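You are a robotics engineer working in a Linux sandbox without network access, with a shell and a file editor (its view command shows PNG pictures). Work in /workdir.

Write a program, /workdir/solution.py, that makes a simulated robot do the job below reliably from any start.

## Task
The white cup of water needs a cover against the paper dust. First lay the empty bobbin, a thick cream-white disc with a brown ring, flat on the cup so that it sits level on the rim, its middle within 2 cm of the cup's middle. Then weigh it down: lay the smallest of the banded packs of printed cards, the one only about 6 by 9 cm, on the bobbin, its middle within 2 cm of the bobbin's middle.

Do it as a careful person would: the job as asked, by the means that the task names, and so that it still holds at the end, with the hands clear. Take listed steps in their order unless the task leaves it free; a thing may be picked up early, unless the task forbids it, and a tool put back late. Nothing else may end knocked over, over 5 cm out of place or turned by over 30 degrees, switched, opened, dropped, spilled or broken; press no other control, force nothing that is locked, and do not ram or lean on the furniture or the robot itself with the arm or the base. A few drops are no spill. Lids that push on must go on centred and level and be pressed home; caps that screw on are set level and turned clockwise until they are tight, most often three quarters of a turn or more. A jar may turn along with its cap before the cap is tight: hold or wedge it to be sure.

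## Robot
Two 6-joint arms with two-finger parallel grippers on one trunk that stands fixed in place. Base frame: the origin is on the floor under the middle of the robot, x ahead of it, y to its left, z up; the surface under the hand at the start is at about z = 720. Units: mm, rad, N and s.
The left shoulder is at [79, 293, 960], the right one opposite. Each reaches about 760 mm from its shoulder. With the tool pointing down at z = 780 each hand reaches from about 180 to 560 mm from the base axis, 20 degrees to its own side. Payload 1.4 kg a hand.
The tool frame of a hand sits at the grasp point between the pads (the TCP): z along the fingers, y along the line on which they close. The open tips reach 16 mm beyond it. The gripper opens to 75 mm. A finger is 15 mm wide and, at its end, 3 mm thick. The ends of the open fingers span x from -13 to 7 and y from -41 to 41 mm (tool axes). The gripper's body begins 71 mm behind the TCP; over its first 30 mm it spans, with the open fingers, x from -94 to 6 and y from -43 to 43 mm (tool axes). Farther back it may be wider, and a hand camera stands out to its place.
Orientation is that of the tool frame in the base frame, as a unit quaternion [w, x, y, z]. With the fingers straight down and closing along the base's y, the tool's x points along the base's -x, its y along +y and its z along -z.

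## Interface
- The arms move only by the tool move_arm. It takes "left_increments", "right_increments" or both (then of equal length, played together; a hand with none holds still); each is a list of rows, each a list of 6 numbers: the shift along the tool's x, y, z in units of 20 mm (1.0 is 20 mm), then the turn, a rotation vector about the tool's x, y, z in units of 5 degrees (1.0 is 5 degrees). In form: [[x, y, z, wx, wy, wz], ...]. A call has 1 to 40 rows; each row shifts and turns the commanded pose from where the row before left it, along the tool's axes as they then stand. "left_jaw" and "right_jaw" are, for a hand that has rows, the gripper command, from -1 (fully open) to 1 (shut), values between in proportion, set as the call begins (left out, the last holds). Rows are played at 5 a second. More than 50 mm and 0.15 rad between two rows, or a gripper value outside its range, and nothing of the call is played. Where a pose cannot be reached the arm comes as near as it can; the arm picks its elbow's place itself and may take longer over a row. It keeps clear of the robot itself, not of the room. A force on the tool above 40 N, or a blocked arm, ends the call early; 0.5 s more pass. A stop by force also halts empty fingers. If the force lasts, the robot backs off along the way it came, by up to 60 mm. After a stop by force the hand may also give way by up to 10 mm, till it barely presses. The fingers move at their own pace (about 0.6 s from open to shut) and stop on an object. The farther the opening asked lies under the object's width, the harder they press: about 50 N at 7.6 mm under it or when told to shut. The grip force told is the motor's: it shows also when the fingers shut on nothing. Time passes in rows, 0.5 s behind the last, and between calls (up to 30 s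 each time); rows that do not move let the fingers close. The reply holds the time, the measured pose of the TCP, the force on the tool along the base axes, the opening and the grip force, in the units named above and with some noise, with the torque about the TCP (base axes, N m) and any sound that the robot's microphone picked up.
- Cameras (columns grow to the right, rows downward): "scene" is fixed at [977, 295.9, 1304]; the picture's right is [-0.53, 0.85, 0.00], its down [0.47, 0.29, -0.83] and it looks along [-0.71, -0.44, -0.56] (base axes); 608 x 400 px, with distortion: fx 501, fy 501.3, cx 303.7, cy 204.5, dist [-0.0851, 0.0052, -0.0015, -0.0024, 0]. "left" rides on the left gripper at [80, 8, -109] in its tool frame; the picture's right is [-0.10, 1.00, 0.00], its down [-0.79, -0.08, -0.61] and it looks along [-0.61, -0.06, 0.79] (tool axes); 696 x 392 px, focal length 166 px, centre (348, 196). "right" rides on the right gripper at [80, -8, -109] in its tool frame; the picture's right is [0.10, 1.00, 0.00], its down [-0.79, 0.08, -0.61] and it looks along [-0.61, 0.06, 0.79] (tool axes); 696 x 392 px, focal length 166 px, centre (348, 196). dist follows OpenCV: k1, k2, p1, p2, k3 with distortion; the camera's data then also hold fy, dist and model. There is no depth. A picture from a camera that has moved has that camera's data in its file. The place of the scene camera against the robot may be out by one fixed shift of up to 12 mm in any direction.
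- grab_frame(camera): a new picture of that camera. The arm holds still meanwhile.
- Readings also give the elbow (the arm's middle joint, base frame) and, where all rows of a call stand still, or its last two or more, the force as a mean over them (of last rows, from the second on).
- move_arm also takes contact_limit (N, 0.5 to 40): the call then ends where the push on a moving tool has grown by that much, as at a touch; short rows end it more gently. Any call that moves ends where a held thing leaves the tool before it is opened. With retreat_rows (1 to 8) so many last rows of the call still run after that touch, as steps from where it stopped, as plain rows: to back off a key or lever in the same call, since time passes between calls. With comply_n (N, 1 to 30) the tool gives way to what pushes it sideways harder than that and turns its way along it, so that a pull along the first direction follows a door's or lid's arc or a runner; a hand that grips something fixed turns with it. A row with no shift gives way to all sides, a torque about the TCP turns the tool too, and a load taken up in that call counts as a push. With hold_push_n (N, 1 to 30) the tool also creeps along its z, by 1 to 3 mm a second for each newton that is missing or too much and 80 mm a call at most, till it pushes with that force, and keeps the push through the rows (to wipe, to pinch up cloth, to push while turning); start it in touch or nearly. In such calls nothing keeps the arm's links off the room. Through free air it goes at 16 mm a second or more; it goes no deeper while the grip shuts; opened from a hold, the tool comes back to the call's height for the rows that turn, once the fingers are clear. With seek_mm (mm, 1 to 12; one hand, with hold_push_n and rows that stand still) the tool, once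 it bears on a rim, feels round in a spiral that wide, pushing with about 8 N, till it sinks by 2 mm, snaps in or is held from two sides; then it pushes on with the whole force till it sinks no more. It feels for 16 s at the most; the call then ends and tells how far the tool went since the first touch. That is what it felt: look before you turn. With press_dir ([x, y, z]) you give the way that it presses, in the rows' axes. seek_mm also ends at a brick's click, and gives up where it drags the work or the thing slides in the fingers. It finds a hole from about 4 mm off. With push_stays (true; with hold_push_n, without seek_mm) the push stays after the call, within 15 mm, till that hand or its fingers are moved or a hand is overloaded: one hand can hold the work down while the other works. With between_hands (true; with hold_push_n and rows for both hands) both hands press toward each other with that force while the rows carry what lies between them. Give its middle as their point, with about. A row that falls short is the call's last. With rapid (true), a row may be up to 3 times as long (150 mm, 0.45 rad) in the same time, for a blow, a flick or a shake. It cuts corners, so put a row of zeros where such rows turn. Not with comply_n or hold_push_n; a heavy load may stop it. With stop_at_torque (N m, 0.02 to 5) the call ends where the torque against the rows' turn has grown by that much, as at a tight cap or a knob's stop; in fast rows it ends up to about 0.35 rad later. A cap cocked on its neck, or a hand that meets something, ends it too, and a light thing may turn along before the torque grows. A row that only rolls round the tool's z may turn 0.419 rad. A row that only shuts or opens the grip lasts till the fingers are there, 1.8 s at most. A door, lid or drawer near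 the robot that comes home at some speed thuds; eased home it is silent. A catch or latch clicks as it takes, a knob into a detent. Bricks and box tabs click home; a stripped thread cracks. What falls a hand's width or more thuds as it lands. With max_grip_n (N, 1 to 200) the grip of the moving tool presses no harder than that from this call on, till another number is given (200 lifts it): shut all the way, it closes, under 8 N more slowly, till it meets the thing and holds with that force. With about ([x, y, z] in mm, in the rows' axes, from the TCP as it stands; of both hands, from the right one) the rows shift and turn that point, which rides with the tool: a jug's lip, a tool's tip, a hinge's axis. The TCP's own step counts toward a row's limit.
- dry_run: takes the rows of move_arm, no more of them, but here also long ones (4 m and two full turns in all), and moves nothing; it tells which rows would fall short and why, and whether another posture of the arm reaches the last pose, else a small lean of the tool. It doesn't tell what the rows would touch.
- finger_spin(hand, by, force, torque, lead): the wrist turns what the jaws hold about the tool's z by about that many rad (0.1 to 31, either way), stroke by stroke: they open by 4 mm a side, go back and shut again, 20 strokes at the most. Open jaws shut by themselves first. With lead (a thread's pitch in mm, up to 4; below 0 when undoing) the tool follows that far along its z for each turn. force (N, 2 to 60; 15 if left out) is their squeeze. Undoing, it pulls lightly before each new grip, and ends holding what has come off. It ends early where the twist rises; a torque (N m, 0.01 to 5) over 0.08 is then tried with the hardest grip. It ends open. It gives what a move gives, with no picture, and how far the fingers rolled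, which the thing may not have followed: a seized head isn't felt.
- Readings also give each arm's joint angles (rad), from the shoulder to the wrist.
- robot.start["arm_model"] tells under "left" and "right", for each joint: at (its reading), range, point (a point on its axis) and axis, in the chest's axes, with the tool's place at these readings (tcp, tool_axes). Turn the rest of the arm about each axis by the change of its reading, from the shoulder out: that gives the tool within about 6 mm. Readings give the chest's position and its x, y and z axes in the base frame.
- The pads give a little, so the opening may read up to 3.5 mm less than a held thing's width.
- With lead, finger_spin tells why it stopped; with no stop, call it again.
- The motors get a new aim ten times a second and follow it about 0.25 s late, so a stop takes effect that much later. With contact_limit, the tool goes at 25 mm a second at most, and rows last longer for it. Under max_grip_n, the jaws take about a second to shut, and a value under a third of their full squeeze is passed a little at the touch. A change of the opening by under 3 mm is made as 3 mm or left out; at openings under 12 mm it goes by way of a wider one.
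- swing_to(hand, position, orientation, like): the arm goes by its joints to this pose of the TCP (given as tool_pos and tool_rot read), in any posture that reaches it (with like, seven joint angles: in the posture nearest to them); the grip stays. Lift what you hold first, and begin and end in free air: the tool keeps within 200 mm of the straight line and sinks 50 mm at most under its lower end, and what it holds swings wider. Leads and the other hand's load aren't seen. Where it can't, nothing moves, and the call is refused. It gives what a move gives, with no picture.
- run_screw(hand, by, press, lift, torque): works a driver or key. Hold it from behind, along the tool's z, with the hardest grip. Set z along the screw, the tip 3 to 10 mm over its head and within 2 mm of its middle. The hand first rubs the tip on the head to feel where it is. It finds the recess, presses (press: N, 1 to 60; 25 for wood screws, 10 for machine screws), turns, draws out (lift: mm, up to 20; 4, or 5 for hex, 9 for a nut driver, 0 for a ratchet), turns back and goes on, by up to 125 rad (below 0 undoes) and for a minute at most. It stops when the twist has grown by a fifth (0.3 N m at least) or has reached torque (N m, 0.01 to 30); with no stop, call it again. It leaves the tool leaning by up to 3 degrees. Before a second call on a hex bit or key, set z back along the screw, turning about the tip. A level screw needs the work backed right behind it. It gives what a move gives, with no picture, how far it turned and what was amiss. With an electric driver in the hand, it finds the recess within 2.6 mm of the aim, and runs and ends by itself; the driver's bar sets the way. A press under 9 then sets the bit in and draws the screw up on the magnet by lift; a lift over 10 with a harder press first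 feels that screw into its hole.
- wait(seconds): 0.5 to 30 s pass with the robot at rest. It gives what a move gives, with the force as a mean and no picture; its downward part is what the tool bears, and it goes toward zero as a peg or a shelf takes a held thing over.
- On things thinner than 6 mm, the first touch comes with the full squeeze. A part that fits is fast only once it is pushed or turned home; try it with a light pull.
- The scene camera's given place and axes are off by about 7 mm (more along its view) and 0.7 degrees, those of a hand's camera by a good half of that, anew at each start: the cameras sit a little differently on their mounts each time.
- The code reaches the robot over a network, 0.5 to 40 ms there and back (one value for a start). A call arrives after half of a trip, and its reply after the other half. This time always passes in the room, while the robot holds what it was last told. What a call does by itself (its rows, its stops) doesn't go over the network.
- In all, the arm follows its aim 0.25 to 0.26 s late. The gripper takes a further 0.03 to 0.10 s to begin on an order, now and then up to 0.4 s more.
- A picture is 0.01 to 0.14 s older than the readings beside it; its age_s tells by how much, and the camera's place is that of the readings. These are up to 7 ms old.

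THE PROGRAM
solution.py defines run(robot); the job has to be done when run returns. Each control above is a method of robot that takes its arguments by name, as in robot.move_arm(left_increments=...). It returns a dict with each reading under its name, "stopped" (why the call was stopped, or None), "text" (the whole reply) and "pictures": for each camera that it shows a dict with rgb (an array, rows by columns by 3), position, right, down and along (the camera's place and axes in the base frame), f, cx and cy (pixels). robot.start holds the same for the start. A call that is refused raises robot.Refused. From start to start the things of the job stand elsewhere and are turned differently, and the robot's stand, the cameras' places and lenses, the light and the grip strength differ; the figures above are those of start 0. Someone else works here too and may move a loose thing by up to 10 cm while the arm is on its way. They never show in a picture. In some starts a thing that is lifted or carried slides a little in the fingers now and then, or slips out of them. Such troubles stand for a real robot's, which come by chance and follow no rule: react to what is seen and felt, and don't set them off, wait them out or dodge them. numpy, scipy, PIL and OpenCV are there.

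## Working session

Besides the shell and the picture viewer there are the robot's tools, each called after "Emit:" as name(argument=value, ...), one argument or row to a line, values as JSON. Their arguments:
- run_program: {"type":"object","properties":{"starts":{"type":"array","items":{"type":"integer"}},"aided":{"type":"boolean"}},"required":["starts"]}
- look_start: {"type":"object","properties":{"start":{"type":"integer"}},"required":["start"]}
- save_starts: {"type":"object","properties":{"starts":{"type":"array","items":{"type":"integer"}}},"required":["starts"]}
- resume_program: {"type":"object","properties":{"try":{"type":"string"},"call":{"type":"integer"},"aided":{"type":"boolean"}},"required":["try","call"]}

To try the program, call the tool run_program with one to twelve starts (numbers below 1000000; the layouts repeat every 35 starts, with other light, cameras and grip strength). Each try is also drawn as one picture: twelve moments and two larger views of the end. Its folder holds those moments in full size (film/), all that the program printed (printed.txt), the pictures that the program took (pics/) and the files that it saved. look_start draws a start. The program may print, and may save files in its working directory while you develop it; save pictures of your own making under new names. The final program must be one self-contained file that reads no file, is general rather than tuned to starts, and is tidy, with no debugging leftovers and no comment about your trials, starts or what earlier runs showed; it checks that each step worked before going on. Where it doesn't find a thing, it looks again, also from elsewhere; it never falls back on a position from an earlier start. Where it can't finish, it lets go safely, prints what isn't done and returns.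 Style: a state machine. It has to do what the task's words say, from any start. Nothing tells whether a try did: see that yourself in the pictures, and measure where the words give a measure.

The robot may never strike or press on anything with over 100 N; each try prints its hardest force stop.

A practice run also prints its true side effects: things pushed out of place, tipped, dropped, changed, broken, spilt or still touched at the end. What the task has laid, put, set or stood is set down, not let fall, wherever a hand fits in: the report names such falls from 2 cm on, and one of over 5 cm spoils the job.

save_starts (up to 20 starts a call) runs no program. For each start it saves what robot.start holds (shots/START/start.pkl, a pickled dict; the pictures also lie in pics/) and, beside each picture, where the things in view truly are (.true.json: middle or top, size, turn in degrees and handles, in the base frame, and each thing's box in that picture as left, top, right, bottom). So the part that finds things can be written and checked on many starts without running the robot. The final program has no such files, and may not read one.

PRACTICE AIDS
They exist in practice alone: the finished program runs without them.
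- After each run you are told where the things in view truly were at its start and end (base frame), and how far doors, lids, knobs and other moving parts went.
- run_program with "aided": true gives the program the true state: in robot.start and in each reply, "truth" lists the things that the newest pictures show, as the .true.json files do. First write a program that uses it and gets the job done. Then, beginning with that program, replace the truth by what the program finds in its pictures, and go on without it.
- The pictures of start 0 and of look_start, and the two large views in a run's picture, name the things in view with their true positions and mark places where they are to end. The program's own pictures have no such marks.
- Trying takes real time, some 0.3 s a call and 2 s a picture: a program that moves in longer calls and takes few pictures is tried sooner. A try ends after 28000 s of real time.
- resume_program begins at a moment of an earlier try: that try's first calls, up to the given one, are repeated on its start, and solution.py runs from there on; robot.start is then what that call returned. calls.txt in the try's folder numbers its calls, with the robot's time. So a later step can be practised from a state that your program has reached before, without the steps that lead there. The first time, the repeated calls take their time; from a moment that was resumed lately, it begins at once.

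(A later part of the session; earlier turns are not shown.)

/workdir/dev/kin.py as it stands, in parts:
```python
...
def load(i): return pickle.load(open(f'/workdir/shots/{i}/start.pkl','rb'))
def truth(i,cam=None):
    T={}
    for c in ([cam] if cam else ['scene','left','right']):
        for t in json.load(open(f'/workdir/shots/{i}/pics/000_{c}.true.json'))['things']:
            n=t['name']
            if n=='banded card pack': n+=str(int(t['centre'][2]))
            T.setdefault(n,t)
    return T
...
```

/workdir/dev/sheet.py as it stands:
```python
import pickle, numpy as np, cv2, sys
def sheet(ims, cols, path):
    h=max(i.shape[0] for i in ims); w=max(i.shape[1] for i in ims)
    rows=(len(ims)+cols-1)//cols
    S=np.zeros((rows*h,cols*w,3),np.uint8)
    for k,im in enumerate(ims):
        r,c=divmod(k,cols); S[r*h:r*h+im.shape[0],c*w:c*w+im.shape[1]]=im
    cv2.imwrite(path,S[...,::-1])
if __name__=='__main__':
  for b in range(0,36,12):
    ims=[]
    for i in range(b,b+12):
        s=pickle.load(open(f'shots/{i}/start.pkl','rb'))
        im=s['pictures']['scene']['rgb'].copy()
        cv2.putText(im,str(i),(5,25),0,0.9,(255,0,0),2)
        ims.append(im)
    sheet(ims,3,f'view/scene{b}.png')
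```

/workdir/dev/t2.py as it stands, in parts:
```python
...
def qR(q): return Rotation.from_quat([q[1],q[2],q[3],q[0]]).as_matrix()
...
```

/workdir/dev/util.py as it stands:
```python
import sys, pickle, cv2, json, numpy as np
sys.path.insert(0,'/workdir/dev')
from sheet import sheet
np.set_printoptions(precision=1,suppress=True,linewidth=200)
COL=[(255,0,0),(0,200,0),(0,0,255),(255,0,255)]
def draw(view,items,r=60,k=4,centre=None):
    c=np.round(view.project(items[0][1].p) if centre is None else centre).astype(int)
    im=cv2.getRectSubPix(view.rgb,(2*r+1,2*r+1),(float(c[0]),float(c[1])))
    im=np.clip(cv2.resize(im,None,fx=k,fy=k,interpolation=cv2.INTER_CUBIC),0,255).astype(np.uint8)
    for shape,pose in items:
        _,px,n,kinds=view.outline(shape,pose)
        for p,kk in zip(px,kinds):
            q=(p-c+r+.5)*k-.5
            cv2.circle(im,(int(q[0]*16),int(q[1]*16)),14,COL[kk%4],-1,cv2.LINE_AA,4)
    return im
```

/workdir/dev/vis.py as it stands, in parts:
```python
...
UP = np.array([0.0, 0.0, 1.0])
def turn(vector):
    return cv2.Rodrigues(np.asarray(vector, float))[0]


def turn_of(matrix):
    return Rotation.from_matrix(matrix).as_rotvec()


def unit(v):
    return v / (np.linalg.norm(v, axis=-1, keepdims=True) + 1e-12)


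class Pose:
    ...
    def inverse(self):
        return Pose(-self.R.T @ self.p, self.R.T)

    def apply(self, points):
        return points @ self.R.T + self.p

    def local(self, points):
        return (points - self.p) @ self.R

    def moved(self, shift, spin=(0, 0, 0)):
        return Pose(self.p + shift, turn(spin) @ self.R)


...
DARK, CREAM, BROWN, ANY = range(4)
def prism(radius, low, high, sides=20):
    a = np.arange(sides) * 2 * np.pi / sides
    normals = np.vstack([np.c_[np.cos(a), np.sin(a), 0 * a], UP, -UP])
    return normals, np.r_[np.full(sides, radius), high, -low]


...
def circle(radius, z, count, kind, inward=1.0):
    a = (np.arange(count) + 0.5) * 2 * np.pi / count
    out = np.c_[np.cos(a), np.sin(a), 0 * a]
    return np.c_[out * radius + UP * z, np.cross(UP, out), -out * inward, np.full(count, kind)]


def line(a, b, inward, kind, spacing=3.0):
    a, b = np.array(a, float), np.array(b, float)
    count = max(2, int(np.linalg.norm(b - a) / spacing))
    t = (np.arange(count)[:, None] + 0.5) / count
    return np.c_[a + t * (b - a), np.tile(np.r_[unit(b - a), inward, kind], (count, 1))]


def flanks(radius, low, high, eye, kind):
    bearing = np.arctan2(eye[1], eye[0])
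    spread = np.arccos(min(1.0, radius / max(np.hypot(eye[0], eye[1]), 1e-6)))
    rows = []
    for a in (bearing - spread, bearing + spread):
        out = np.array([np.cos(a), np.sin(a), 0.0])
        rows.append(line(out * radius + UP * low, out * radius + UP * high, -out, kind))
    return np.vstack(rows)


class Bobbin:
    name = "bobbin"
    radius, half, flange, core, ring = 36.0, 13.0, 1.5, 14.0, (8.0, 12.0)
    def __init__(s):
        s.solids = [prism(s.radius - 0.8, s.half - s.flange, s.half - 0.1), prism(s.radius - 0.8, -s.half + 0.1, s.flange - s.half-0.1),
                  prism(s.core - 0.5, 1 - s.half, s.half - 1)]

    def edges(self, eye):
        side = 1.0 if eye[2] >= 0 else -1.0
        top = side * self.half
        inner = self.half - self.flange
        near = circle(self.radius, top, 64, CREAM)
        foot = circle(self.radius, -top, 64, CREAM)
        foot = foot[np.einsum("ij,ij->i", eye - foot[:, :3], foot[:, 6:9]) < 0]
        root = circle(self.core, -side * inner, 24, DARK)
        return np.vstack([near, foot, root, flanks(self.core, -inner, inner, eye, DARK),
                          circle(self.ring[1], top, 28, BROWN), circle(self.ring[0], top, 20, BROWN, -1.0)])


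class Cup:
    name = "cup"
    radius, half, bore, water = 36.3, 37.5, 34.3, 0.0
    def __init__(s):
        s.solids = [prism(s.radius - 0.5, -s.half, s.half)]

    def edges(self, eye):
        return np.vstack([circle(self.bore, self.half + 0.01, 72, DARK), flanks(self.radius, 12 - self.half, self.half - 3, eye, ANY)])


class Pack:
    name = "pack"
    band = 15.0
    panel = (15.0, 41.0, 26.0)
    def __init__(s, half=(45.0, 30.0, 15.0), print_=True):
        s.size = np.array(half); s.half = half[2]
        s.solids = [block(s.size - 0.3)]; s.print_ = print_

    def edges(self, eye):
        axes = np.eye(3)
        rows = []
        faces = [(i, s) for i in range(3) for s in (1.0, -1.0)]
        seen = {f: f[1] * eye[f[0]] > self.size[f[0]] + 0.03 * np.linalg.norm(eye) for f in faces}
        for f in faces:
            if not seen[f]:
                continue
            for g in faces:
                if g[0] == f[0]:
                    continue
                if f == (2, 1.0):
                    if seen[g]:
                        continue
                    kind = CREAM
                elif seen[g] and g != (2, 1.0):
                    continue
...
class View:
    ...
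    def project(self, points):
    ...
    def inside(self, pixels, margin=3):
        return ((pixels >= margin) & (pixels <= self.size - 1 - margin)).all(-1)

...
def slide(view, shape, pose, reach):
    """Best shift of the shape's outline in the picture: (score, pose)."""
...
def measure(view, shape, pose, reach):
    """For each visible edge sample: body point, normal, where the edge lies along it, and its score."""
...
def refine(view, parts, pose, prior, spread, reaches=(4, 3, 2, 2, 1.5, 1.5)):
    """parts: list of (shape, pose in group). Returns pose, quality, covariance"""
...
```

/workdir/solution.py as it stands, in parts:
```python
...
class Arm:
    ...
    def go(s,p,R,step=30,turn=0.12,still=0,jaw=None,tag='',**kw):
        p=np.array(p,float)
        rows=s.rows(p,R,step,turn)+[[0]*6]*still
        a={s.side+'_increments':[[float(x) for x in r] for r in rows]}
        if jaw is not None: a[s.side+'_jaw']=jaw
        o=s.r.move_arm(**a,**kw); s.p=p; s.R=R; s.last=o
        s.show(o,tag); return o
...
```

```bash
cd /workdir && python3 - <<'E'
import pickle
for d,tag in (('runs/004_start19','c25_200'),('runs/004_start32','k25_200')):
  for l in pickle.load(open(d+'/log.pkl','rb')):
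    if l[0]==tag: print({k:v for k,v in l[4].items() if k not in ('truth','pictures','text')})
E
python3 - <<'E'
import re
s=open('/workdir/dev/vis.py').read()
a=s.index('class Cup:'); b=s.index('class Pack:')
s=s[:a]+'''class Cup:
    name = "cup"
    radius, foot, half, bore = 36.3, 32.5, 37.5, 34.3
    taper = (radius - foot) / (2 * half)
    def __init__(s):
        s.solids = []

    def edges(self, eye):
        rim = circle(self.bore, self.half, 72, DARK)
        water = circle(self.bore - self.taper * self.half, 0.0, 48, DARK)
        if eye[2] < self.half + 5:
            rim, water = rim[:0], water[:0]
        crossing = water[:, :2] + (eye[:2] - water[:, :2]) * self.half / max(eye[2], 1.0)
        water = water[np.linalg.norm(crossing, axis=1) < self.bore - 2]
        return np.vstack([rim, water, flanks(self.radius, 8 - self.half, self.half, eye, ANY, self.taper)])


class Fingers:
    name='fingers'
    inner = np.array([(4.0, 16.0), (-4.5, 15.8), (-10.0, 10.5), (-19.0, 0.0), (-33.0, -20.0)])
    outer = np.array([(2.5, 11.0), (4.3, 3.0), (6.0, -5.0), (9.0, -16.0), (13.0, -27.0), (19.0, -42.0)])
    solids = []
    gap = 37.5
    def edges(self, eye):
        rows = []
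        for s in (1.0, -1.0):
            for (x0, z0), (x1, z1) in zip(self.inner, self.inner[1:]):
                rows.append(line((x0, s * self.gap, z0), (x1, s * self.gap, z1), (0, s, 0), DARK, 1.5))
            for (y0, z0), (y1, z1) in zip(self.outer, self.outer[1:]):
                rows.append(line((6, s * (self.gap + y0), z0), (6, s * (self.gap + y1), z1), (0, -s, 0), DARK, 1.5))
        return np.vstack(rows)


'''+s[b:]
s=s.replace('def flanks(radius, low, high, eye, kind):','def flanks(radius, low, high, eye, kind, taper=0.0):')
s=s.replace('np.arccos(min(1.0, radius / max','np.arccos(min(1.0, (radius + taper * (eye[2] - high)) / max')
s=s.replace('line(out * radius + UP * low,','line(out * (radius - taper * (high - low)) + UP * low,')
s=s.replace('36.0, 13.0, 1.5, 14.0, (8.0, 12.0)','36.0, 13.0, 2.0, 13.2, (7.7, 12.0)').replace('band = 15.0','band = 14.5').replace('(15.0, 41.0, 26.0)','(14.5, 40.6, 26.4)')
open('/workdir/dev/vis.py','w').write(s)
E
cat > dev/t5.py <<'E'
from util import *
from vis import *
from kin import load
from t2 import qR
from scipy.optimize import least_squares
V=[]
for side in ('right','left'):
  for i in range(40):
    s=load(i); tool=Pose(s[side+'_tool_pos'],qR(s[side+'_tool_rot'])); sg=1 if side=='left' else -1
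    v=View(s['pictures'][side]); v.pose=tool.inverse()@v.pose; v.pose.p=np.array([80.1,sg*7.9,-109.4])
    sc,p=slide(v,Fingers(),Pose([0,0,0]),8); v._maps={}; v.rgb=v.light=v.warm=None
    v.slopes=v.slopes[:270,:500].copy()
    V.append([side,v,p])
F=Fingers()
for it in range(5):
    res=[];M=[]
    for e in V:
        side,v,p=e
        e[2],q,C=refine(v,[(F,Pose([0,0,0]))],p,Pose([0,0,0]),[4,4,4,.007,.007,.007]); res.append((side,q,e[2].p))
        if q>0.7: M.append((v,e[2],measure(v,F,e[2],1.5)))
    for side in ('right','left'):
        P=np.array([r[2] for r in res if r[0]==side and r[1]>.7]); print(side,len(P),P.mean(0),P.std(0),np.mean([r[1] for r in res if r[0]==side]))
    def f(x):
        out=[]
        zi=F.inner; 
        for v,p,(pts,n,t,sc) in M:
            pts=pts.copy(); inn=np.abs(np.abs(pts[:,1])-37.5)<1e-6
            dz=np.interp(pts[:,0],zi[::-1,0],x[:5][::-1]); dy=np.interp(pts[:,2],F.outer[::-1,1],x[5:][::-1])
            pts[inn,2]+=dz[inn]; pts[~inn,1]+=(dy*np.sign(pts[:,1]))[~inn]
            out.append(((v.project(p.apply(pts))*n).sum(1)-t)*sc)
        return np.r_[np.concatenate(out),x*.5]
    x=least_squares(f,np.zeros(11),loss='cauchy',f_scale=.5).x
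    F.inner=F.inner+np.c_[np.zeros(5),x[:5]]; F.outer=F.outer+np.c_[x[5:],np.zeros(6)]
    print(F.inner.round(1).tolist(),F.outer.round(1).tolist())
E
python3 dev/t5.py
```

```text
{'stopped': None, 't': 17.2, 'left_tool_pos': [297.8, 448.2, 980.4], 'left_tool_rot': [-0.001, -0.25, 0.968, 0.005], 'left_force': [-2.8, -3.5, -1.0], 'left_torque': [0.07, -0.03, 0.04], 'left_opening': 74.9, 'left_finger_force': 0.0, 'left_joint angles': [-0.546, 0.197, 0.0, 1.607, 1.337, 1.581, -0.04], 'left_elbow': [121.1, 336.9, 1219.0], 'right_tool_pos': [578.1, -105.2, 958.0], 'right_tool_rot': [0.235, -0.179, 0.954, 0.044], 'right_force': [4.3, 2.2, 1.7], 'right_torque': [-0.03, -0.01, 0.01], 'right_opening': 74.9, 'right_finger_force': 0.0, 'right_joint angles': [0.36, 1.051, 0.0, 0.353, 1.255, 1.566, -0.01], 'right_elbow': [292.9, -213.2, 1091.3], 'right hand out of reach, approached as far as the arm can': "row 7 (row 7: the arm can't take that pose from this posture; short by 11.0 mm and 0.017 rad)", "right joints allow a turn about the tool's z of": [0.349, -0.349], 'chest position': [0.1, -0.0, 960.1], 'chest axes': [[1.0, 0.0, 0.0], [0.0, 1.0, 0.0], [0.0, 0.0, 1.0]]}
{'stopped': None, 't': 29.0, 'left_tool_pos': [300.4, 448.4, 980.6], 'left_tool_rot': [0.001, -0.249, 0.969, 0.0], 'left_force': [-2.2, -1.5, -1.1], 'left_torque': [0.02, -0.02, -0.01], 'left_opening': 75.0, 'left_finger_force': 0.1, 'left_joint angles': [-0.546, 0.206, 0.0, 1.595, 1.339, 1.571, -0.044], 'left_elbow': [123.0, 337.7, 1218.0], 'right_tool_pos': [504.0, 37.2, 945.5], 'right_tool_rot': [0.224, -0.3, 0.924, 0.072], 'right_force': [-4.2, -2.3, -0.3], 'right_torque': [0.06, -0.06, -0.06], 'right_opening': 75.0, 'right_finger_force': 0.0, 'right_joint angles': [0.651, 1.093, 0.0, 0.318, 1.257, 1.583, 0.021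], 'right_elbow': [261.8, -146.1, 1080.8], 'right hand out of reach, approached as far as the arm can': "row 7 (row 7: the arm can't take that pose from this posture; short by 10.0 mm and 0.017 rad)", "right joints allow a turn about the tool's z of": [2.094, -2.094], 'chest position': [-0.1, 0.0, 960.2], 'chest axes': [[1.0, 0.0, 0.0], [0.0, 1.0, 0.0], [0.0, 0.0, 1.0]]}
right 40 [ 1.7 -0.  -2.9] [3.2 2.3 4.3] 0.9142714617860428
left 40 [ 0.8  0.8 -1.1] [3.5 2.  4.2] 0.8809103663592266
[[4.0, 15.6], [-4.5, 15.9], [-10.0, 10.8], [-19.0, 0.3], [-33.0, -21.4]] [[2.8, 11.0], [4.3, 3.0], [5.4, -5.0], [8.4, -16.0], [13.1, -27.0], [19.2, -42.0]]
right 40 [ 1.7 -0.  -2.8] [3.2 2.3 4.3] 0.9598922415905478
left 40 [ 0.8  0.8 -1.1] [3.5 2.  4.2] 0.922305789797031
[[4.0, 15.5], [-4.5, 15.9], [-10.0, 10.8], [-19.0, 0.2], [-33.0, -21.6]] [[2.7, 11.0], [4.2, 3.0], [5.4, -5.0], [8.3, -16.0], [13.1, -27.0], [19.3, -42.0]]
right 40 [ 1.7 -0.  -2.7] [3.2 2.3 4.3] 0.9615485191543154
left 40 [ 0.8  0.8 -1. ] [3.5 2.  4.2] 0.9245498801374253
[[4.0, 15.4], [-4.5, 15.8], [-10.0, 10.7], [-19.0, 0.2], [-33.0, -21.7]] [[2.7, 11.0], [4.2, 3.0], [5.4, -5.0], [8.3, -16.0], [13.1, -27.0], [19.3, -42.0]]
right 40 [ 1.7 -0.  -2.7] [3.2 2.3 4.3] 0.9616650701054852
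left 40 [ 0.8  0.8 -1. ] [3.5 2.  4.2] 0.924576069990179
[[4.0, 15.4], [-4.5, 15.8], [-10.0, 10.7], [-19.0, 0.1], [-33.0, -21.8]] [[2.7, 11.0], [4.2, 3.0], [5.4, -5.0], [8.3, -16.0], [13.1, -27.0], [19.3, -42.0]]
right 40 [ 1.7 -0.  -2.7] [3.2 2.3 4.3] 0.9617874005645991
left 40 [ 0.8  0.8 -0.9] [3.5 2.  4.2] 0.9246763018750075
[[4.0, 15.3], [-4.5, 15.7], [-10.0, 10.6], [-19.0, 0.1], [-33.0, -21.9]] [[2.7, 11.0], [4.2, 3.0], [5.4, -5.0], [8.3, -16.0], [13.1, -27.0], [19.3, -42.0]]
```

```bash
cd /workdir && sed -i 's/    gap = 37.5$/    gap = 38.1/' dev/vis.py && sed -i 's/np.abs(np.abs(pts\[:,1\])-37.5)<1e-6/np.abs(np.abs(pts[:,1])-F.gap)<1e-6/; s/range(5):$/range(4):/' dev/t5.py && python3 dev/t5.py | tail -3
cat >> dev/vis.py <<'E'


TABLE = 720.0


def onto_level(view, pose, z):
    ray = pose.p - view.pose.p
    return Pose(view.pose.p + ray * (z - view.pose.p[2]) / ray[2], pose.R)


def search(view, shape, z, yaws, spacing=70.0, keep=6):
    found = []
    for x in np.arange(200.0, 880.0, spacing):
        for y in np.arange(-630.0, 631.0, spacing):
            spot = np.array([x, y, z])
            depth = view.pose.local(spot)[2]
            if depth < 100 or not view.inside(view.project(spot), -10):
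                continue
            reach = int(0.6 * spacing * view.f[0] / depth) + 1
            for yaw in yaws:
                score, pose = slide(view, shape, Pose(spot, turn(UP * yaw)), min(reach, 45))
                found.append((score, onto_level(view, pose, z)))
    found.sort(key=lambda f: -f[0])
    out = []
    for score, pose in found:
        if all(np.linalg.norm(pose.p - o[1].p) > 15 or np.linalg.norm(turn_of(pose.R @ o[1].R.T)) > 0.4 for o in out):
            out.append((score, pose))
            if len(out) == keep:
                break
    return out
E
cat > dev/t6.py <<'E'
from util import *
from vis import *
from kin import load, truth
import time
SH=[('empty bobbin',Bobbin(),733,[0]),('wetting cup',Cup(),757.5,[0]),('small banded card pack',Pack(),735,np.arange(24)*np.pi/12)]
for i in range(40):
    s=load(i); v=View(s['pictures']['scene']); T=truth(i); out=f'{i:2d} '; t0=time.time()
    for name,sh,z,yaws in SH:
        r=[]
        for sc,p in search(v,sh,z,yaws):
            Q,q,C=refine(v,[(sh,Pose([0,0,0]))],p,p,[15,15,15,.015,.015,.2]); r.append((q,sc,Q,onto_level(v,Q,z)))
        good=[x for x in r if np.linalg.norm(x[3].p-T[name]['centre'])<35]; bad=[x for x in r if np.linalg.norm(x[3].p-T[name]['centre'])>=35]
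        g=max(good,key=lambda x:x[0]) if good else None
        out+=(f'{g[1]:.2f}/{g[0]:.2f} {(g[3].p-T[name]["centre"])[:2]} dz{g[2].p[2]-z:3.0f}' if g else 'MISS').ljust(34)+f' bad {max([x[0] for x in bad]+[0]):.2f} | '
    print(out,'%.0f'%np.degrees(turn_of(g[2].R)[2]),'%.1fs'%(time.time()-t0))
E
python3 dev/t6.py
```

```text
right 40 [ 0.5  0.1 -0.7] [3.3 2.3 4.3] 0.9629122179740175
left 40 [-0.4  0.7  1. ] [3.5 2.  4.2] 0.9251348651975013
[[4.0, 15.4], [-4.5, 15.8], [-10.0, 10.8], [-19.0, 0.3], [-33.0, -21.5]] [[2.7, 11.0], [4.3, 3.0], [5.5, -5.0], [8.3, -16.0], [13.1, -27.0], [19.3, -42.0]]
 0 0.90/0.82 [  7.2 -10.5] dz  4      bad 0.33 | 0.89/0.78 [ 8.  -8.4] dz  5        bad 0.22 | 0.84/0.75 [ 3.8 -9.4] dz  1        bad 0.35 |  -137 5.9s
 1 0.90/0.81 [ -7.  -15.7] dz  9      bad 0.24 | 0.88/0.70 [ -2.7 -14.2] dz  9      bad 0.27 | 0.90/0.83 [ -6.5 -12. ] dz  7      bad 0.30 |  -138 5.0s
 2 0.90/0.83 [-15.9  10.8] dz  4      bad 0.27 | 0.89/0.75 [-15.6  11.3] dz  5      bad 0.34 | 0.85/0.72 [-15.8  11.5] dz -1      bad 0.36 |  -137 5.9s
 3 0.91/0.88 [4.  3.7] dz  3          bad 0.24 | 0.81/0.61 [3.6 1.5] dz -5          bad 0.32 | 0.80/0.65 [4.5 3.5] dz  1          bad 0.43 |  -139 7.1s
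 4 0.90/0.84 [0.3 2.4] dz -1          bad 0.43 | 0.91/0.84 [-3.9  4. ] dz -1        bad 0.30 | 0.89/0.84 [-0.7  0.3] dz-12        bad 0.37 |  -138 5.0s
 5 0.91/0.83 [-0.8 -8.1] dz  5        bad 0.38 | 0.91/0.77 [ 1.7 -3.3] dz  7        bad 0.27 | 0.79/0.73 [-3.8 -5.1] dz  6        bad 0.30 |  -137 6.1s
 6 0.91/0.86 [ 0.1 -4.2] dz  0        bad 0.40 | 0.93/0.80 [-1.6 -2. ] dz  7        bad 0.31 | 0.83/0.80 [-4.  -4.5] dz -8        bad 0.48 |  -138 6.3s
 7 0.93/0.87 [ 7.3 -4.3] dz  2        bad 0.25 | 0.87/0.81 [ 5.9 -4.6] dz  4        bad 0.35 | 0.88/0.80 [ 4.9 -4. ] dz -2        bad 0.40 |  -138 4.5s
 8 0.92/0.84 [-5.1 11.9] dz  2        bad 0.43 | 0.89/0.75 [-4.8 10.3] dz  6        bad 0.27 | 0.80/0.70 [-3.7 12.1] dz  7        bad 0.27 |  -138 5.8s
 9 0.93/0.88 [13.1  1.3] dz  3        bad 0.31 | 0.91/0.82 [14.7  0.8] dz 10        bad 0.31 | 0.89/0.83 [15.2  2.2] dz  2        bad 0.34 |  -138 6.4s
10 0.90/0.86 [1.6 5.2] dz  3          bad 0.41 | 0.94/0.78 [0.5 4.2] dz  1          bad 0.26 | 0.84/0.81 [1.  4.5] dz -3          bad 0.40 |  -138 3.5s
11 0.85/0.75 [ -3.  -14.3] dz -1      bad 0.30 | 0.85/0.70 [ -2.8 -12.9] dz  0      bad 0.25 | 0.86/0.78 [ -6.2 -13.1] dz -3      bad 0.30 |  -137 4.3s
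12 0.91/0.85 [ 15.2 -15.9] dz  0      bad 0.43 | 0.94/0.82 [  6.  -13.7] dz-10      bad 0.31 | 0.86/0.75 [  9.5 -21.9] dz-18      bad 0.52 |  -138 6.7s
13 0.86/0.78 [ 2.3 -0.5] dz -2        bad 0.24 | 0.88/0.72 [-2.6 -1.7] dz -1        bad 0.25 | 0.83/0.79 [ 3.  -4.7] dz -9        bad 0.40 |  -138 6.3s
14 0.91/0.82 [-17.8   1.4] dz  8      bad 0.26 | 0.88/0.76 [-13.9   1.9] dz  8      bad 0.29 | 0.88/0.79 [-16.8   4.2] dz  7      bad 0.30 |  -138 4.5s
15 0.92/0.85 [ 6.1 -9.6] dz  3        bad 0.35 | 0.88/0.75 [  7.2 -10.4] dz  5      bad 0.24 | 0.84/0.71 [ 7.6 -8.2] dz  1        bad 0.39 |  -138 5.3s
16 0.85/0.73 [ 9.7 -3.5] dz -1        bad 0.45 | 0.88/0.70 [ 4.7 -4.8] dz  1        bad 0.36 | 0.85/0.72 [ 7.7 -7. ] dz -9        bad 0.39 |  -138 6.6s
17 0.92/0.85 [1.4 1.4] dz  2          bad 0.41 | 0.93/0.77 [3.6 0.1] dz  3          bad 0.38 | 0.80/0.74 [4.  1.3] dz  0          bad 0.40 |  -138 5.2s
18 0.92/0.82 [ 9.5 14.9] dz 10        bad 0.23 | 0.91/0.69 [10. 10.] dz  8          bad 0.34 | 0.80/0.76 [13.9 16.2] dz 11        bad 0.42 |  -139 6.5s
19 0.90/0.81 [12.  -1.5] dz  1        bad 0.25 | 0.91/0.80 [11.3 -0.5] dz  6        bad 0.33 | 0.89/0.81 [ 9.7 -1. ] dz -0        bad 0.35 |  -138 5.1s
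20 0.91/0.86 [11.5 -6.1] dz -1        bad 0.41 | 0.91/0.82 [ 8.7 -8.5] dz  2        bad 0.27 | 0.80/0.75 [ 12.8 -11.1] dz-11      bad 0.37 |  -139 5.4s
21 0.93/0.87 [17.2 -6.9] dz  5        bad 0.40 | 0.94/0.84 [15.6 -7.7] dz  7        bad 0.31 | 0.80/0.75 [15.6 -8.6] dz -5        bad 0.30 |  -138 5.0s
22 0.92/0.87 [-0.1 13.4] dz -3        bad 0.34 | 0.89/0.76 [-1.4 14.2] dz  2        bad 0.28 | 0.86/0.74 [-0.4 12.2] dz -5        bad 0.32 |  -138 4.4s
23 0.90/0.84 [17.8 13.8] dz  2        bad 0.43 | 0.93/0.83 [13.8 15.6] dz  2        bad 0.33 | 0.89/0.84 [13.9 12.5] dz -9        bad 0.44 |  -137 5.4s
24 0.93/0.89 [ -4.  -11.6] dz  8      bad 0.26 | 0.91/0.77 [ -2.  -11.7] dz  8      bad 0.32 | 0.83/0.79 [-1.4 -8.3] dz  6        bad 0.46 |  -138 5.9s
25 0.89/0.81 [-1.7 18.2] dz -4        bad 0.28 | 0.86/0.74 [-4.  14.8] dz -0        bad 0.27 | 0.85/0.81 [-4.9 14.5] dz -5        bad 0.39 |  -138 3.9s
26 0.92/0.85 [-1.2 -0.2] dz  4        bad 0.23 | 0.90/0.75 [ 0.1 -0.6] dz  7        bad 0.26 | 0.89/0.82 [-1.   0.2] dz  1        bad 0.32 |  -138 5.2s
27 0.85/0.72 [-18.3 -16.8] dz  3      bad 0.37 | 0.88/0.71 [-15.9 -16.3] dz  5      bad 0.34 | 0.88/0.73 [-14.5 -13.8] dz  7      bad 0.34 |  -138 6.8s
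28 0.82/0.75 [-0.9 -9.3] dz -2        bad 0.40 | 0.92/0.70 [-1.5 -9.9] dz -2        bad 0.26 | 0.82/0.79 [-2.4 -9.7] dz -2        bad 0.35 |  -138 3.8s
29 0.89/0.83 [-0.6 -9.4] dz -1        bad 0.32 | 0.86/0.73 [-0.1 -8.1] dz -2        bad 0.33 | 0.82/0.74 [-2.6 -9.7] dz -4        bad 0.37 |  -138 5.9s
30 0.88/0.81 [ 2.8 -9.1] dz  4        bad 0.34 | 0.87/0.69 [ 2.8 -8.9] dz  4        bad 0.32 | 0.87/0.73 [ 2.6 -8.4] dz  0        bad 0.36 |  -138 5.8s
31 0.85/0.75 [-27.2  10.8] dz  6      bad 0.37 | 0.85/0.62 [-20.7  12.3] dz  3      bad 0.26 | 0.86/0.70 [-23.5  14.6] dz 11      bad 0.37 |  -138 6.9s
32 0.91/0.81 [-7.8 -2.7] dz  1        bad 0.39 | 0.89/0.73 [-7.  -4.3] dz -3        bad 0.27 | 0.86/0.77 [-5.  -4.9] dz -2        bad 0.30 |  -139 4.9s
33 0.86/0.75 [-7.3  0.1] dz -2        bad 0.23 | 0.83/0.68 [-9.7 -0.6] dz -6        bad 0.27 | 0.85/0.72 [-7.4 -2. ] dz -8        bad 0.32 |  -138 6.3s
34 0.88/0.76 [11.2  2.9] dz  3        bad 0.25 | 0.86/0.66 [10.6  3.6] dz  4        bad 0.27 | 0.76/0.65 [11.3  3.3] dz  8        bad 0.38 |  -138 6.8s
35 0.91/0.86 [3.3 4.5] dz  1          bad 0.36 | 0.91/0.76 [3.3 6.4] dz  3          bad 0.29 | 0.84/0.79 [1.5 6.1] dz  2          bad 0.31 |  -138 4.9s
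36 0.91/0.82 [-8.   4.2] dz  2        bad 0.36 | 0.92/0.85 [-8.5  5.5] dz  3        bad 0.24 | 0.88/0.81 [-9.4  3.7] dz -3        bad 0.37 |  -138 4.4s
37 0.92/0.85 [-7.2 -1.3] dz  1        bad 0.39 | 0.94/0.77 [-4.9  1.1] dz  7        bad 0.32 | 0.84/0.81 [-9.9  1.3] dz  5        bad 0.33 |  -138 5.5s
38 0.91/0.85 [-3.5  0.6] dz  7        bad 0.37 | 0.94/0.79 [1.2 1.2] dz 10          bad 0.37 | 0.85/0.68 [-1.3  2.7] dz  2        bad 0.42 |  -138 6.8s
39 0.91/0.85 [ 5.9 -9.8] dz -1        bad 0.41 | 0.93/0.75 [ 0.8 -7.4] dz -8        bad 0.37 | 0.86/0.72 [  5.4 -12.3] dz-15      bad 0.42 |  -138 6.5s
```

```bash
cd /workdir && cat > dev/foot.py <<'E'


_job = run


def run(robot):
    import pickle, traceback
    log = []

    class Spy:
        Refused = robot.Refused
        start = robot.start

        def __getattr__(self, name):
            def call(**kw):
                out = getattr(robot, name)(**kw)
                log.append((name, kw, out))
                return out
            return call

    def note(*a):
        log.append(("note", {}, a))
    globals()["NOTE"] = note
    log.append(("start", {}, robot.start))
    try:
        _job(Spy())
    except Exception:
        traceback.print_exc()
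        raise
    finally:
        pickle.dump(log, open("log.pkl", "wb"))
E
cat > dev/proto.py <<'E'

np.set_printoptions(precision=1,suppress=True,linewidth=200)
ORIGIN = Pose([0,0,0])
GRIP = np.array([-2.0, 0.0, 4.0])
def say(*a): NOTE(' '.join(str(x) for x in a))
def read_pose(reply, side):
    w, x, y, z = reply[side + "_tool_rot"]
    return Pose(reply[side + "_tool_pos"], Rotation.from_quat([x, y, z, w]).as_matrix())
def leaning(az, tilt):
    u = np.array([np.cos(az), np.sin(az), 0.0])
    z = np.sin(tilt) * u - np.cos(tilt) * UP; x = -np.cos(tilt) * u - np.sin(tilt) * UP
    return np.c_[x, np.cross(z, x), z]
def finger_solids(gap):
    out=[]
    for s in (1,-1):
        n=np.array([[0,-s,0],[0,s,0.36],[1,0,0],[-1,0,0.8],[0,0,1],[0,0,-1.]])
        out.append((n,np.array([-gap+0.5,gap+8.5,8,20.5,18,200.])))
    return out
class Arm:
    def __init__(s, robot, side):
        s.robot=robot; s.side=side; s.reply=robot.start; s.command=read_pose(s.reply,side); s.twist=np.eye(3); s.tw_sd=0.05
        s.nominal=s.command.inverse()@View(robot.start['pictures'][side]).pose; s.camera=s.nominal; s.base=np.array([60,300 if side=='left' else -300,0.]); s.shift=np.zeros(3); s.calibrated=False
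    @property
    def tool(s):
        r=read_pose(s.reply,s.side); return Pose(r.p,r.R@s.twist)
    @property
    def opening(s): return s.reply[s.side+'_opening']
    def play(s,goal,step=30,still=0,**kw):
        rv=turn_of(s.command.R.T@goal.R); n=max(1,int(np.ceil(max(np.linalg.norm(goal.p-s.command.p)/step,np.linalg.norm(rv)/0.12))))
        rows=[np.r_[(s.command.R@turn(rv*k/n)).T@(goal.p-s.command.p)/n/20,np.degrees(rv/n)/5].tolist() for k in range(n)]+[[0.]*6]*still
        if 'jaw' in kw: kw[s.side+'_jaw']=kw.pop('jaw')
        s.reply=s.robot.move_arm(**{s.side+'_increments':rows},**kw); s.command=goal
        short=[k for k in s.reply if 'reach' in k]
        if s.reply['stopped'] or short:
            say('STOP',s.reply['stopped'],[s.reply[k] for k in short]); s.command=read_pose(s.reply,s.side)
    def go(s,goal,step=30): s.play(Pose(goal.p,goal.R@s.twist.T),step)
    def settle(s,goal,tol,tries=6,step=10):
        for i in range(tries):
            t=s.tool; e=goal.p-t.p; y=goal.R[:,1]; u=np.cross(y,UP); c=np.array([e@u,e@y,e[2]]); rv=turn_of(goal.R@t.R.T)
            if (np.abs(c)<tol).all() and np.linalg.norm(rv)<0.015: break
            s.play(s.command.moved(e,rv if np.linalg.norm(rv)>0.01 else np.zeros(3)),step)
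        say('settle',i,c,'lag',s.tool.p-s.command.p)
    def view(s):
        pic=s.robot.grab_frame(camera=s.side)['pictures'][s.side]
        v=View(pic,s.tool@s.camera)
        if not s.calibrated:
            F=Fingers(); _,p=slide(v,F,s.tool,8); p,q,_=refine(v,[(F,ORIGIN)],p,s.tool,[4,4,4,.007,.007,.007])
            s.camera=p.inverse()@v.pose; v.pose=s.tool@s.camera; s.calibrated=True; say('fingers',q,s.camera.p-s.nominal.p)
        v.screens=[(x,s.tool) for x in finger_solids(s.opening/2)]
        return v
    def find(s,v,shape,guess,yaws=(0,),level=True):
        c=[]; tilts=(-1.5,0,1.5) if s.tw_sd>0.03 else (0,)
        for sc in (0.88,0.94,1,1.06,1.12):
            for a in tilts:
                for y in yaws:
                    R=turn(v.pose.R[:,0]*a*s.tw_sd)
                    c.append(slide(v,shape,Pose(v.pose.p+R@(guess.p-v.pose.p)*sc,R@turn(UP*y)@guess.R),36))
        c.sort(key=lambda x:-x[0])
        Q,q,C=max([refine(v,[(shape,ORIGIN)],p,guess,[40,40,40,s.tw_sd,s.tw_sd,.1]) for _,p in c[:5]],key=lambda x:x[1])
        e=np.cross(Q.R[:,2],UP)
        if level and q>0.5:
            t=s.tool; s.twist=s.twist@turn(t.R.T@e); Q=Pose(t.p+turn(e)@(Q.p-t.p),turn(e)@Q.R); s.tw_sd=0.012; v.pose=s.tool@s.camera
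        say('find',shape.name,'%.2f'%q,Q.p,'d',Q.p-guess.p,'tilt',np.degrees(e),'twist',np.degrees(turn_of(s.twist)))
        NOTE('fit',shape.name,v.pose.inverse()@Q,q)
        return Q,q
    def held(s,v,shape,rel):
        g=s.tool@rel; _,p=slide(v,shape,g,8)
        Q,q,C=max([refine(v,[(shape,ORIGIN)],x,g,[4,4,4,.08,.08,.08]) for x in (g,p)],key=lambda x:x[1])
        new=s.tool.inverse()@Q
        say('held',shape.name,'%.2f'%q,new.p,'d',new.p-rel.p,'tilt',np.degrees(np.cross(Q.R[:,2],UP)))
        NOTE('fit',shape.name,v.pose.inverse()@Q,q)
        v.screens+= [(x,Q) for x in ([prism(37,-14,14)] if shape.name=='bobbin' else shape.solids)]
        return new
def scene(robot,items):
    o=robot.grab_frame(camera='scene'); v=View(o['pictures']['scene']); out=[]
    for t in o.get('truth',[]):
        if t['name'][:5] in ('empty','wetti','small'): say('   truth',t['name'],t['centre'],t['tilt'],t['yaw'])
    for sh,z,yaws in items:
        r=[refine(v,[(sh,ORIGIN)],p,p,[15,15,15,.015,.015,.2]) for _,p in search(v,sh,z,yaws)]
        Q,q,_=max(r,key=lambda x:x[1]); Q=onto_level(v,Q,z); out.append(Pose(Q.p,turn(UP*turn_of(Q.R)[2]))); say('scene',sh.name,'%.2f'%q,Q.p)
    return out
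def slack(arm,pose):
    w=pose.apply(np.array([-44,0,-167.])); u=unit((w-arm.base)*[1,1,0]); z=pose.R[:,2]; d=unit(u*(u@z)+UP*z[2])
    return 516-np.linalg.norm(w-73.5*d-(arm.base+u*20+UP*960))
def bearing(arm,p): return np.arctan2(*(p-arm.base)[1::-1])
def at(p,R): return Pose(p-R@GRIP,R)
def move_thing(robot,arms,shape,P,tshape,T,up,force):
    best=None
    for arm in arms:
        az=bearing(arm,P.p)
        if shape.name=='pack':
            yaw=turn_of(P.R)[2]; az=az+((yaw-az+np.pi/2)%np.pi-np.pi/2)
        for t in np.radians(np.arange(33,57,1.5)):
            m=min(slack(arm,at(P.p+UP*up,leaning(az,t))),slack(arm,at(T.p+UP*(tshape.half+shape.half+up+50),leaning(bearing(arm,T.p),t))))
            if m>22: break
        cost=t-min(m,22)*0.02-m*1e-4
        if best is None or cost<best[0]: best=(cost,arm,az,t,m)
    _,A,az,t,m=best; say('plan',A.side,np.degrees(az),np.degrees(t),m)
    B=[a for a in arms if a is not A][0]
    B.go(Pose(B.tool.p*[1,1,0]+UP*max(B.tool.p[2],960),B.tool.R)); B.go(Pose([300,1.5*B.base[1],1000],leaning(np.sign(B.base[1])*.5,0)))
    R=leaning(az,t); P=P.moved(A.shift)
    A.go(at(P.p+UP*170,R)); A.go(at(P.p+UP*(up+75),R))
    P0=P; P,q=A.find(A.view(),shape,P,np.radians([-6,-3,0,3,6]) if shape.name=='pack' else (0,)); A.shift+=P.p-P0.p
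    def frame():
        if shape.name=='pack':
            yaw=turn_of(P.R)[2]; a=az+((yaw-az+np.pi/2)%np.pi-np.pi/2)
        else: a=az
        return leaning(a,t),np.array([np.cos(a),np.sin(a),0])
    R,u=frame(); back=28 if shape.name=='bobbin' else 0
    A.settle(at(P.p+UP*(up+35)-u*back,R),[3,2,3]); P,q=A.find(A.view(),shape,P); R,u=frame()
    if back:
        A.settle(at(P.p+UP*(up+35)-u*back,R),[3,1.5,4]); A.settle(at(P.p+UP*(up+2)-u*back,R),[3,.7,2]); P,q=A.find(A.view(),shape,P); R,u=frame()
        A.settle(at(P.p+UP*(up+1)-u*back,R),[4,.5,3])
    A.settle(at(P.p+UP*up,R),[2,1.2,1.5],step=7); P,q=A.find(A.view(),shape,P,level=False)
    rel=A.tool.inverse()@P; say('before grip',A.tool.local(P.p+UP*up)-GRIP)
    A.play(A.command,still=5,jaw=1,max_grip_n=force); say('grip',A.opening,A.reply[A.side+'_finger_force'])
    rel=A.held(A.view(),shape,rel); scene(robot,[])
    A.go(A.tool.moved(UP*30),10); say('grip',A.opening,A.reply[A.side+'_finger_force']); rel=A.held(A.view(),shape,rel); scene(robot,[])
    T=T.moved(A.shift); R=leaning(bearing(A,T.p),t)
    def over(h):
        lev=turn(np.cross((R@rel.R)[:,2],UP))@R
        return Pose(T.p+UP*(tshape.half+shape.half+h)-lev@rel.p,lev)
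    g=over(55); A.go(Pose([*A.tool.p[:2],g.p[2]],A.tool.R),20); A.go(g,20); A.settle(g,[5,5,4])
    A.tw_sd=0.02
    for h in (55,30,10):
        if h<55: A.settle(over(h),[2,1.5,2])
        v=A.view(); rel=A.held(v,shape,rel); Tn,q=A.find(v,tshape,T,level=h==55); scene(robot,[])
        if h>20 and q>.5: T=Tn
    A.settle(over(5),[1.5,1,1.5]); scene(robot,[])
    for k in range(7):
        A.play(A.command.moved(-UP*2),still=2); say('down gap %.1f'%(A.tool.p[2]-over(0).p[2]),'lag',A.tool.p-A.command.p,A.reply[A.side+'_force'])
        if A.command.p[2]<over(0).p[2]-11: break
    scene(robot,[]); A.play(A.command.moved(UP*3))
    A.play(A.command,still=4,jaw=-1); say('open',A.opening,A.tool.p-over(0).p); v=A.view(); A.held(v,shape,rel); scene(robot,[])
    A.play(A.command.moved(-A.tool.R[:,2]*35+UP*10),8); A.play(A.command.moved(-A.tool.R[:,2]*40+UP*30),20)
def run(robot):
    arms=[Arm(robot,'right'),Arm(robot,'left')]; b,c,k=Bobbin(),Cup(),Pack()
    B,C,K=scene(robot,[(b,733,[0]),(c,757.5,[0]),(k,735,np.arange(24)*np.pi/12)])
    move_thing(robot,arms,b,B,c,C,12,15)
    B,K=scene(robot,[(b,808,[0]),(k,735,np.arange(24)*np.pi/12)])
    move_thing(robot,arms,k,K,b,B,8,30)
    scene(robot,[(k,836,np.arange(24)*np.pi/12)])
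E
cat > dev/notes.py <<'E'
import sys, pickle, types
sys.path.insert(0,'/workdir/dev')
class U(pickle.Unpickler):
    def find_class(s,m,n):
        if n=='Pose':
            from vis import Pose; return Pose
        return super().find_class(m,n)
def loadlog(d): return U(open(d+'/log.pkl','rb')).load()
if __name__=='__main__':
  for d in sys.argv[1:]:
    print('==',d)
    for n,kw,o in loadlog(d):
        if n=='note' and len(o)==1: print(o[0])
E
sed -i 's/        log.append(("note", {}, a))/        log.append(("note", {}, tuple((x.p, x.R) if isinstance(x, Pose) else x for x in a)))/' dev/foot.py
cat dev/vis.py dev/proto.py dev/foot.py > solution.py
```

```text
(no output)
```

Emit:
run_program(
  starts=[22],
  aided=true,
)

```text
start 22: the program ran to its end; ended at 107 s after 113 calls; force stops 2, the hardest at 43 N; side effects: none; picture: runs/005_start22/film.png
truly, at the start (base frame, mm): empty bobbin middle [385.0, -166.0, 733.0], turned -161.0 degrees; wetting cup middle [532.0, -252.0, 758.0], turned -97.0 degrees; small banded card pack middle [430.0, -8.0, 735.0], turned -138.0 degrees; banded card pack middle [501.0, 161.0, 825.0], turned -142.0 degrees; banded card pack middle [500.0, 161.0, 795.0], turned -141.0 degrees; banded card pack middle [499.0, 165.0, 765.0], turned -140.0 degrees; banded card pack middle [498.0, 160.0, 735.0], turned -139.0 degrees
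truly, at the end (base frame, mm): empty bobbin middle [532.0, -253.0, 808.0], turned 179.0 degrees; wetting cup middle [532.0, -252.0, 758.0], turned -97.0 degrees; small banded card pack middle [414.0, -77.0, 735.0], turned -141.0 degrees; banded card pack middle [501.0, 161.0, 825.0], turned -142.0 degrees; banded card pack middle [500.0, 161.0, 795.0], turned -141.0 degrees; banded card pack middle [499.0, 165.0, 765.0], turned -140.0 degrees; banded card pack middle [498.0, 160.0, 735.0], turned -139.0 degrees; small upright carton middle [580.0, 730.0, 820.0], turned -110.0 degrees
```

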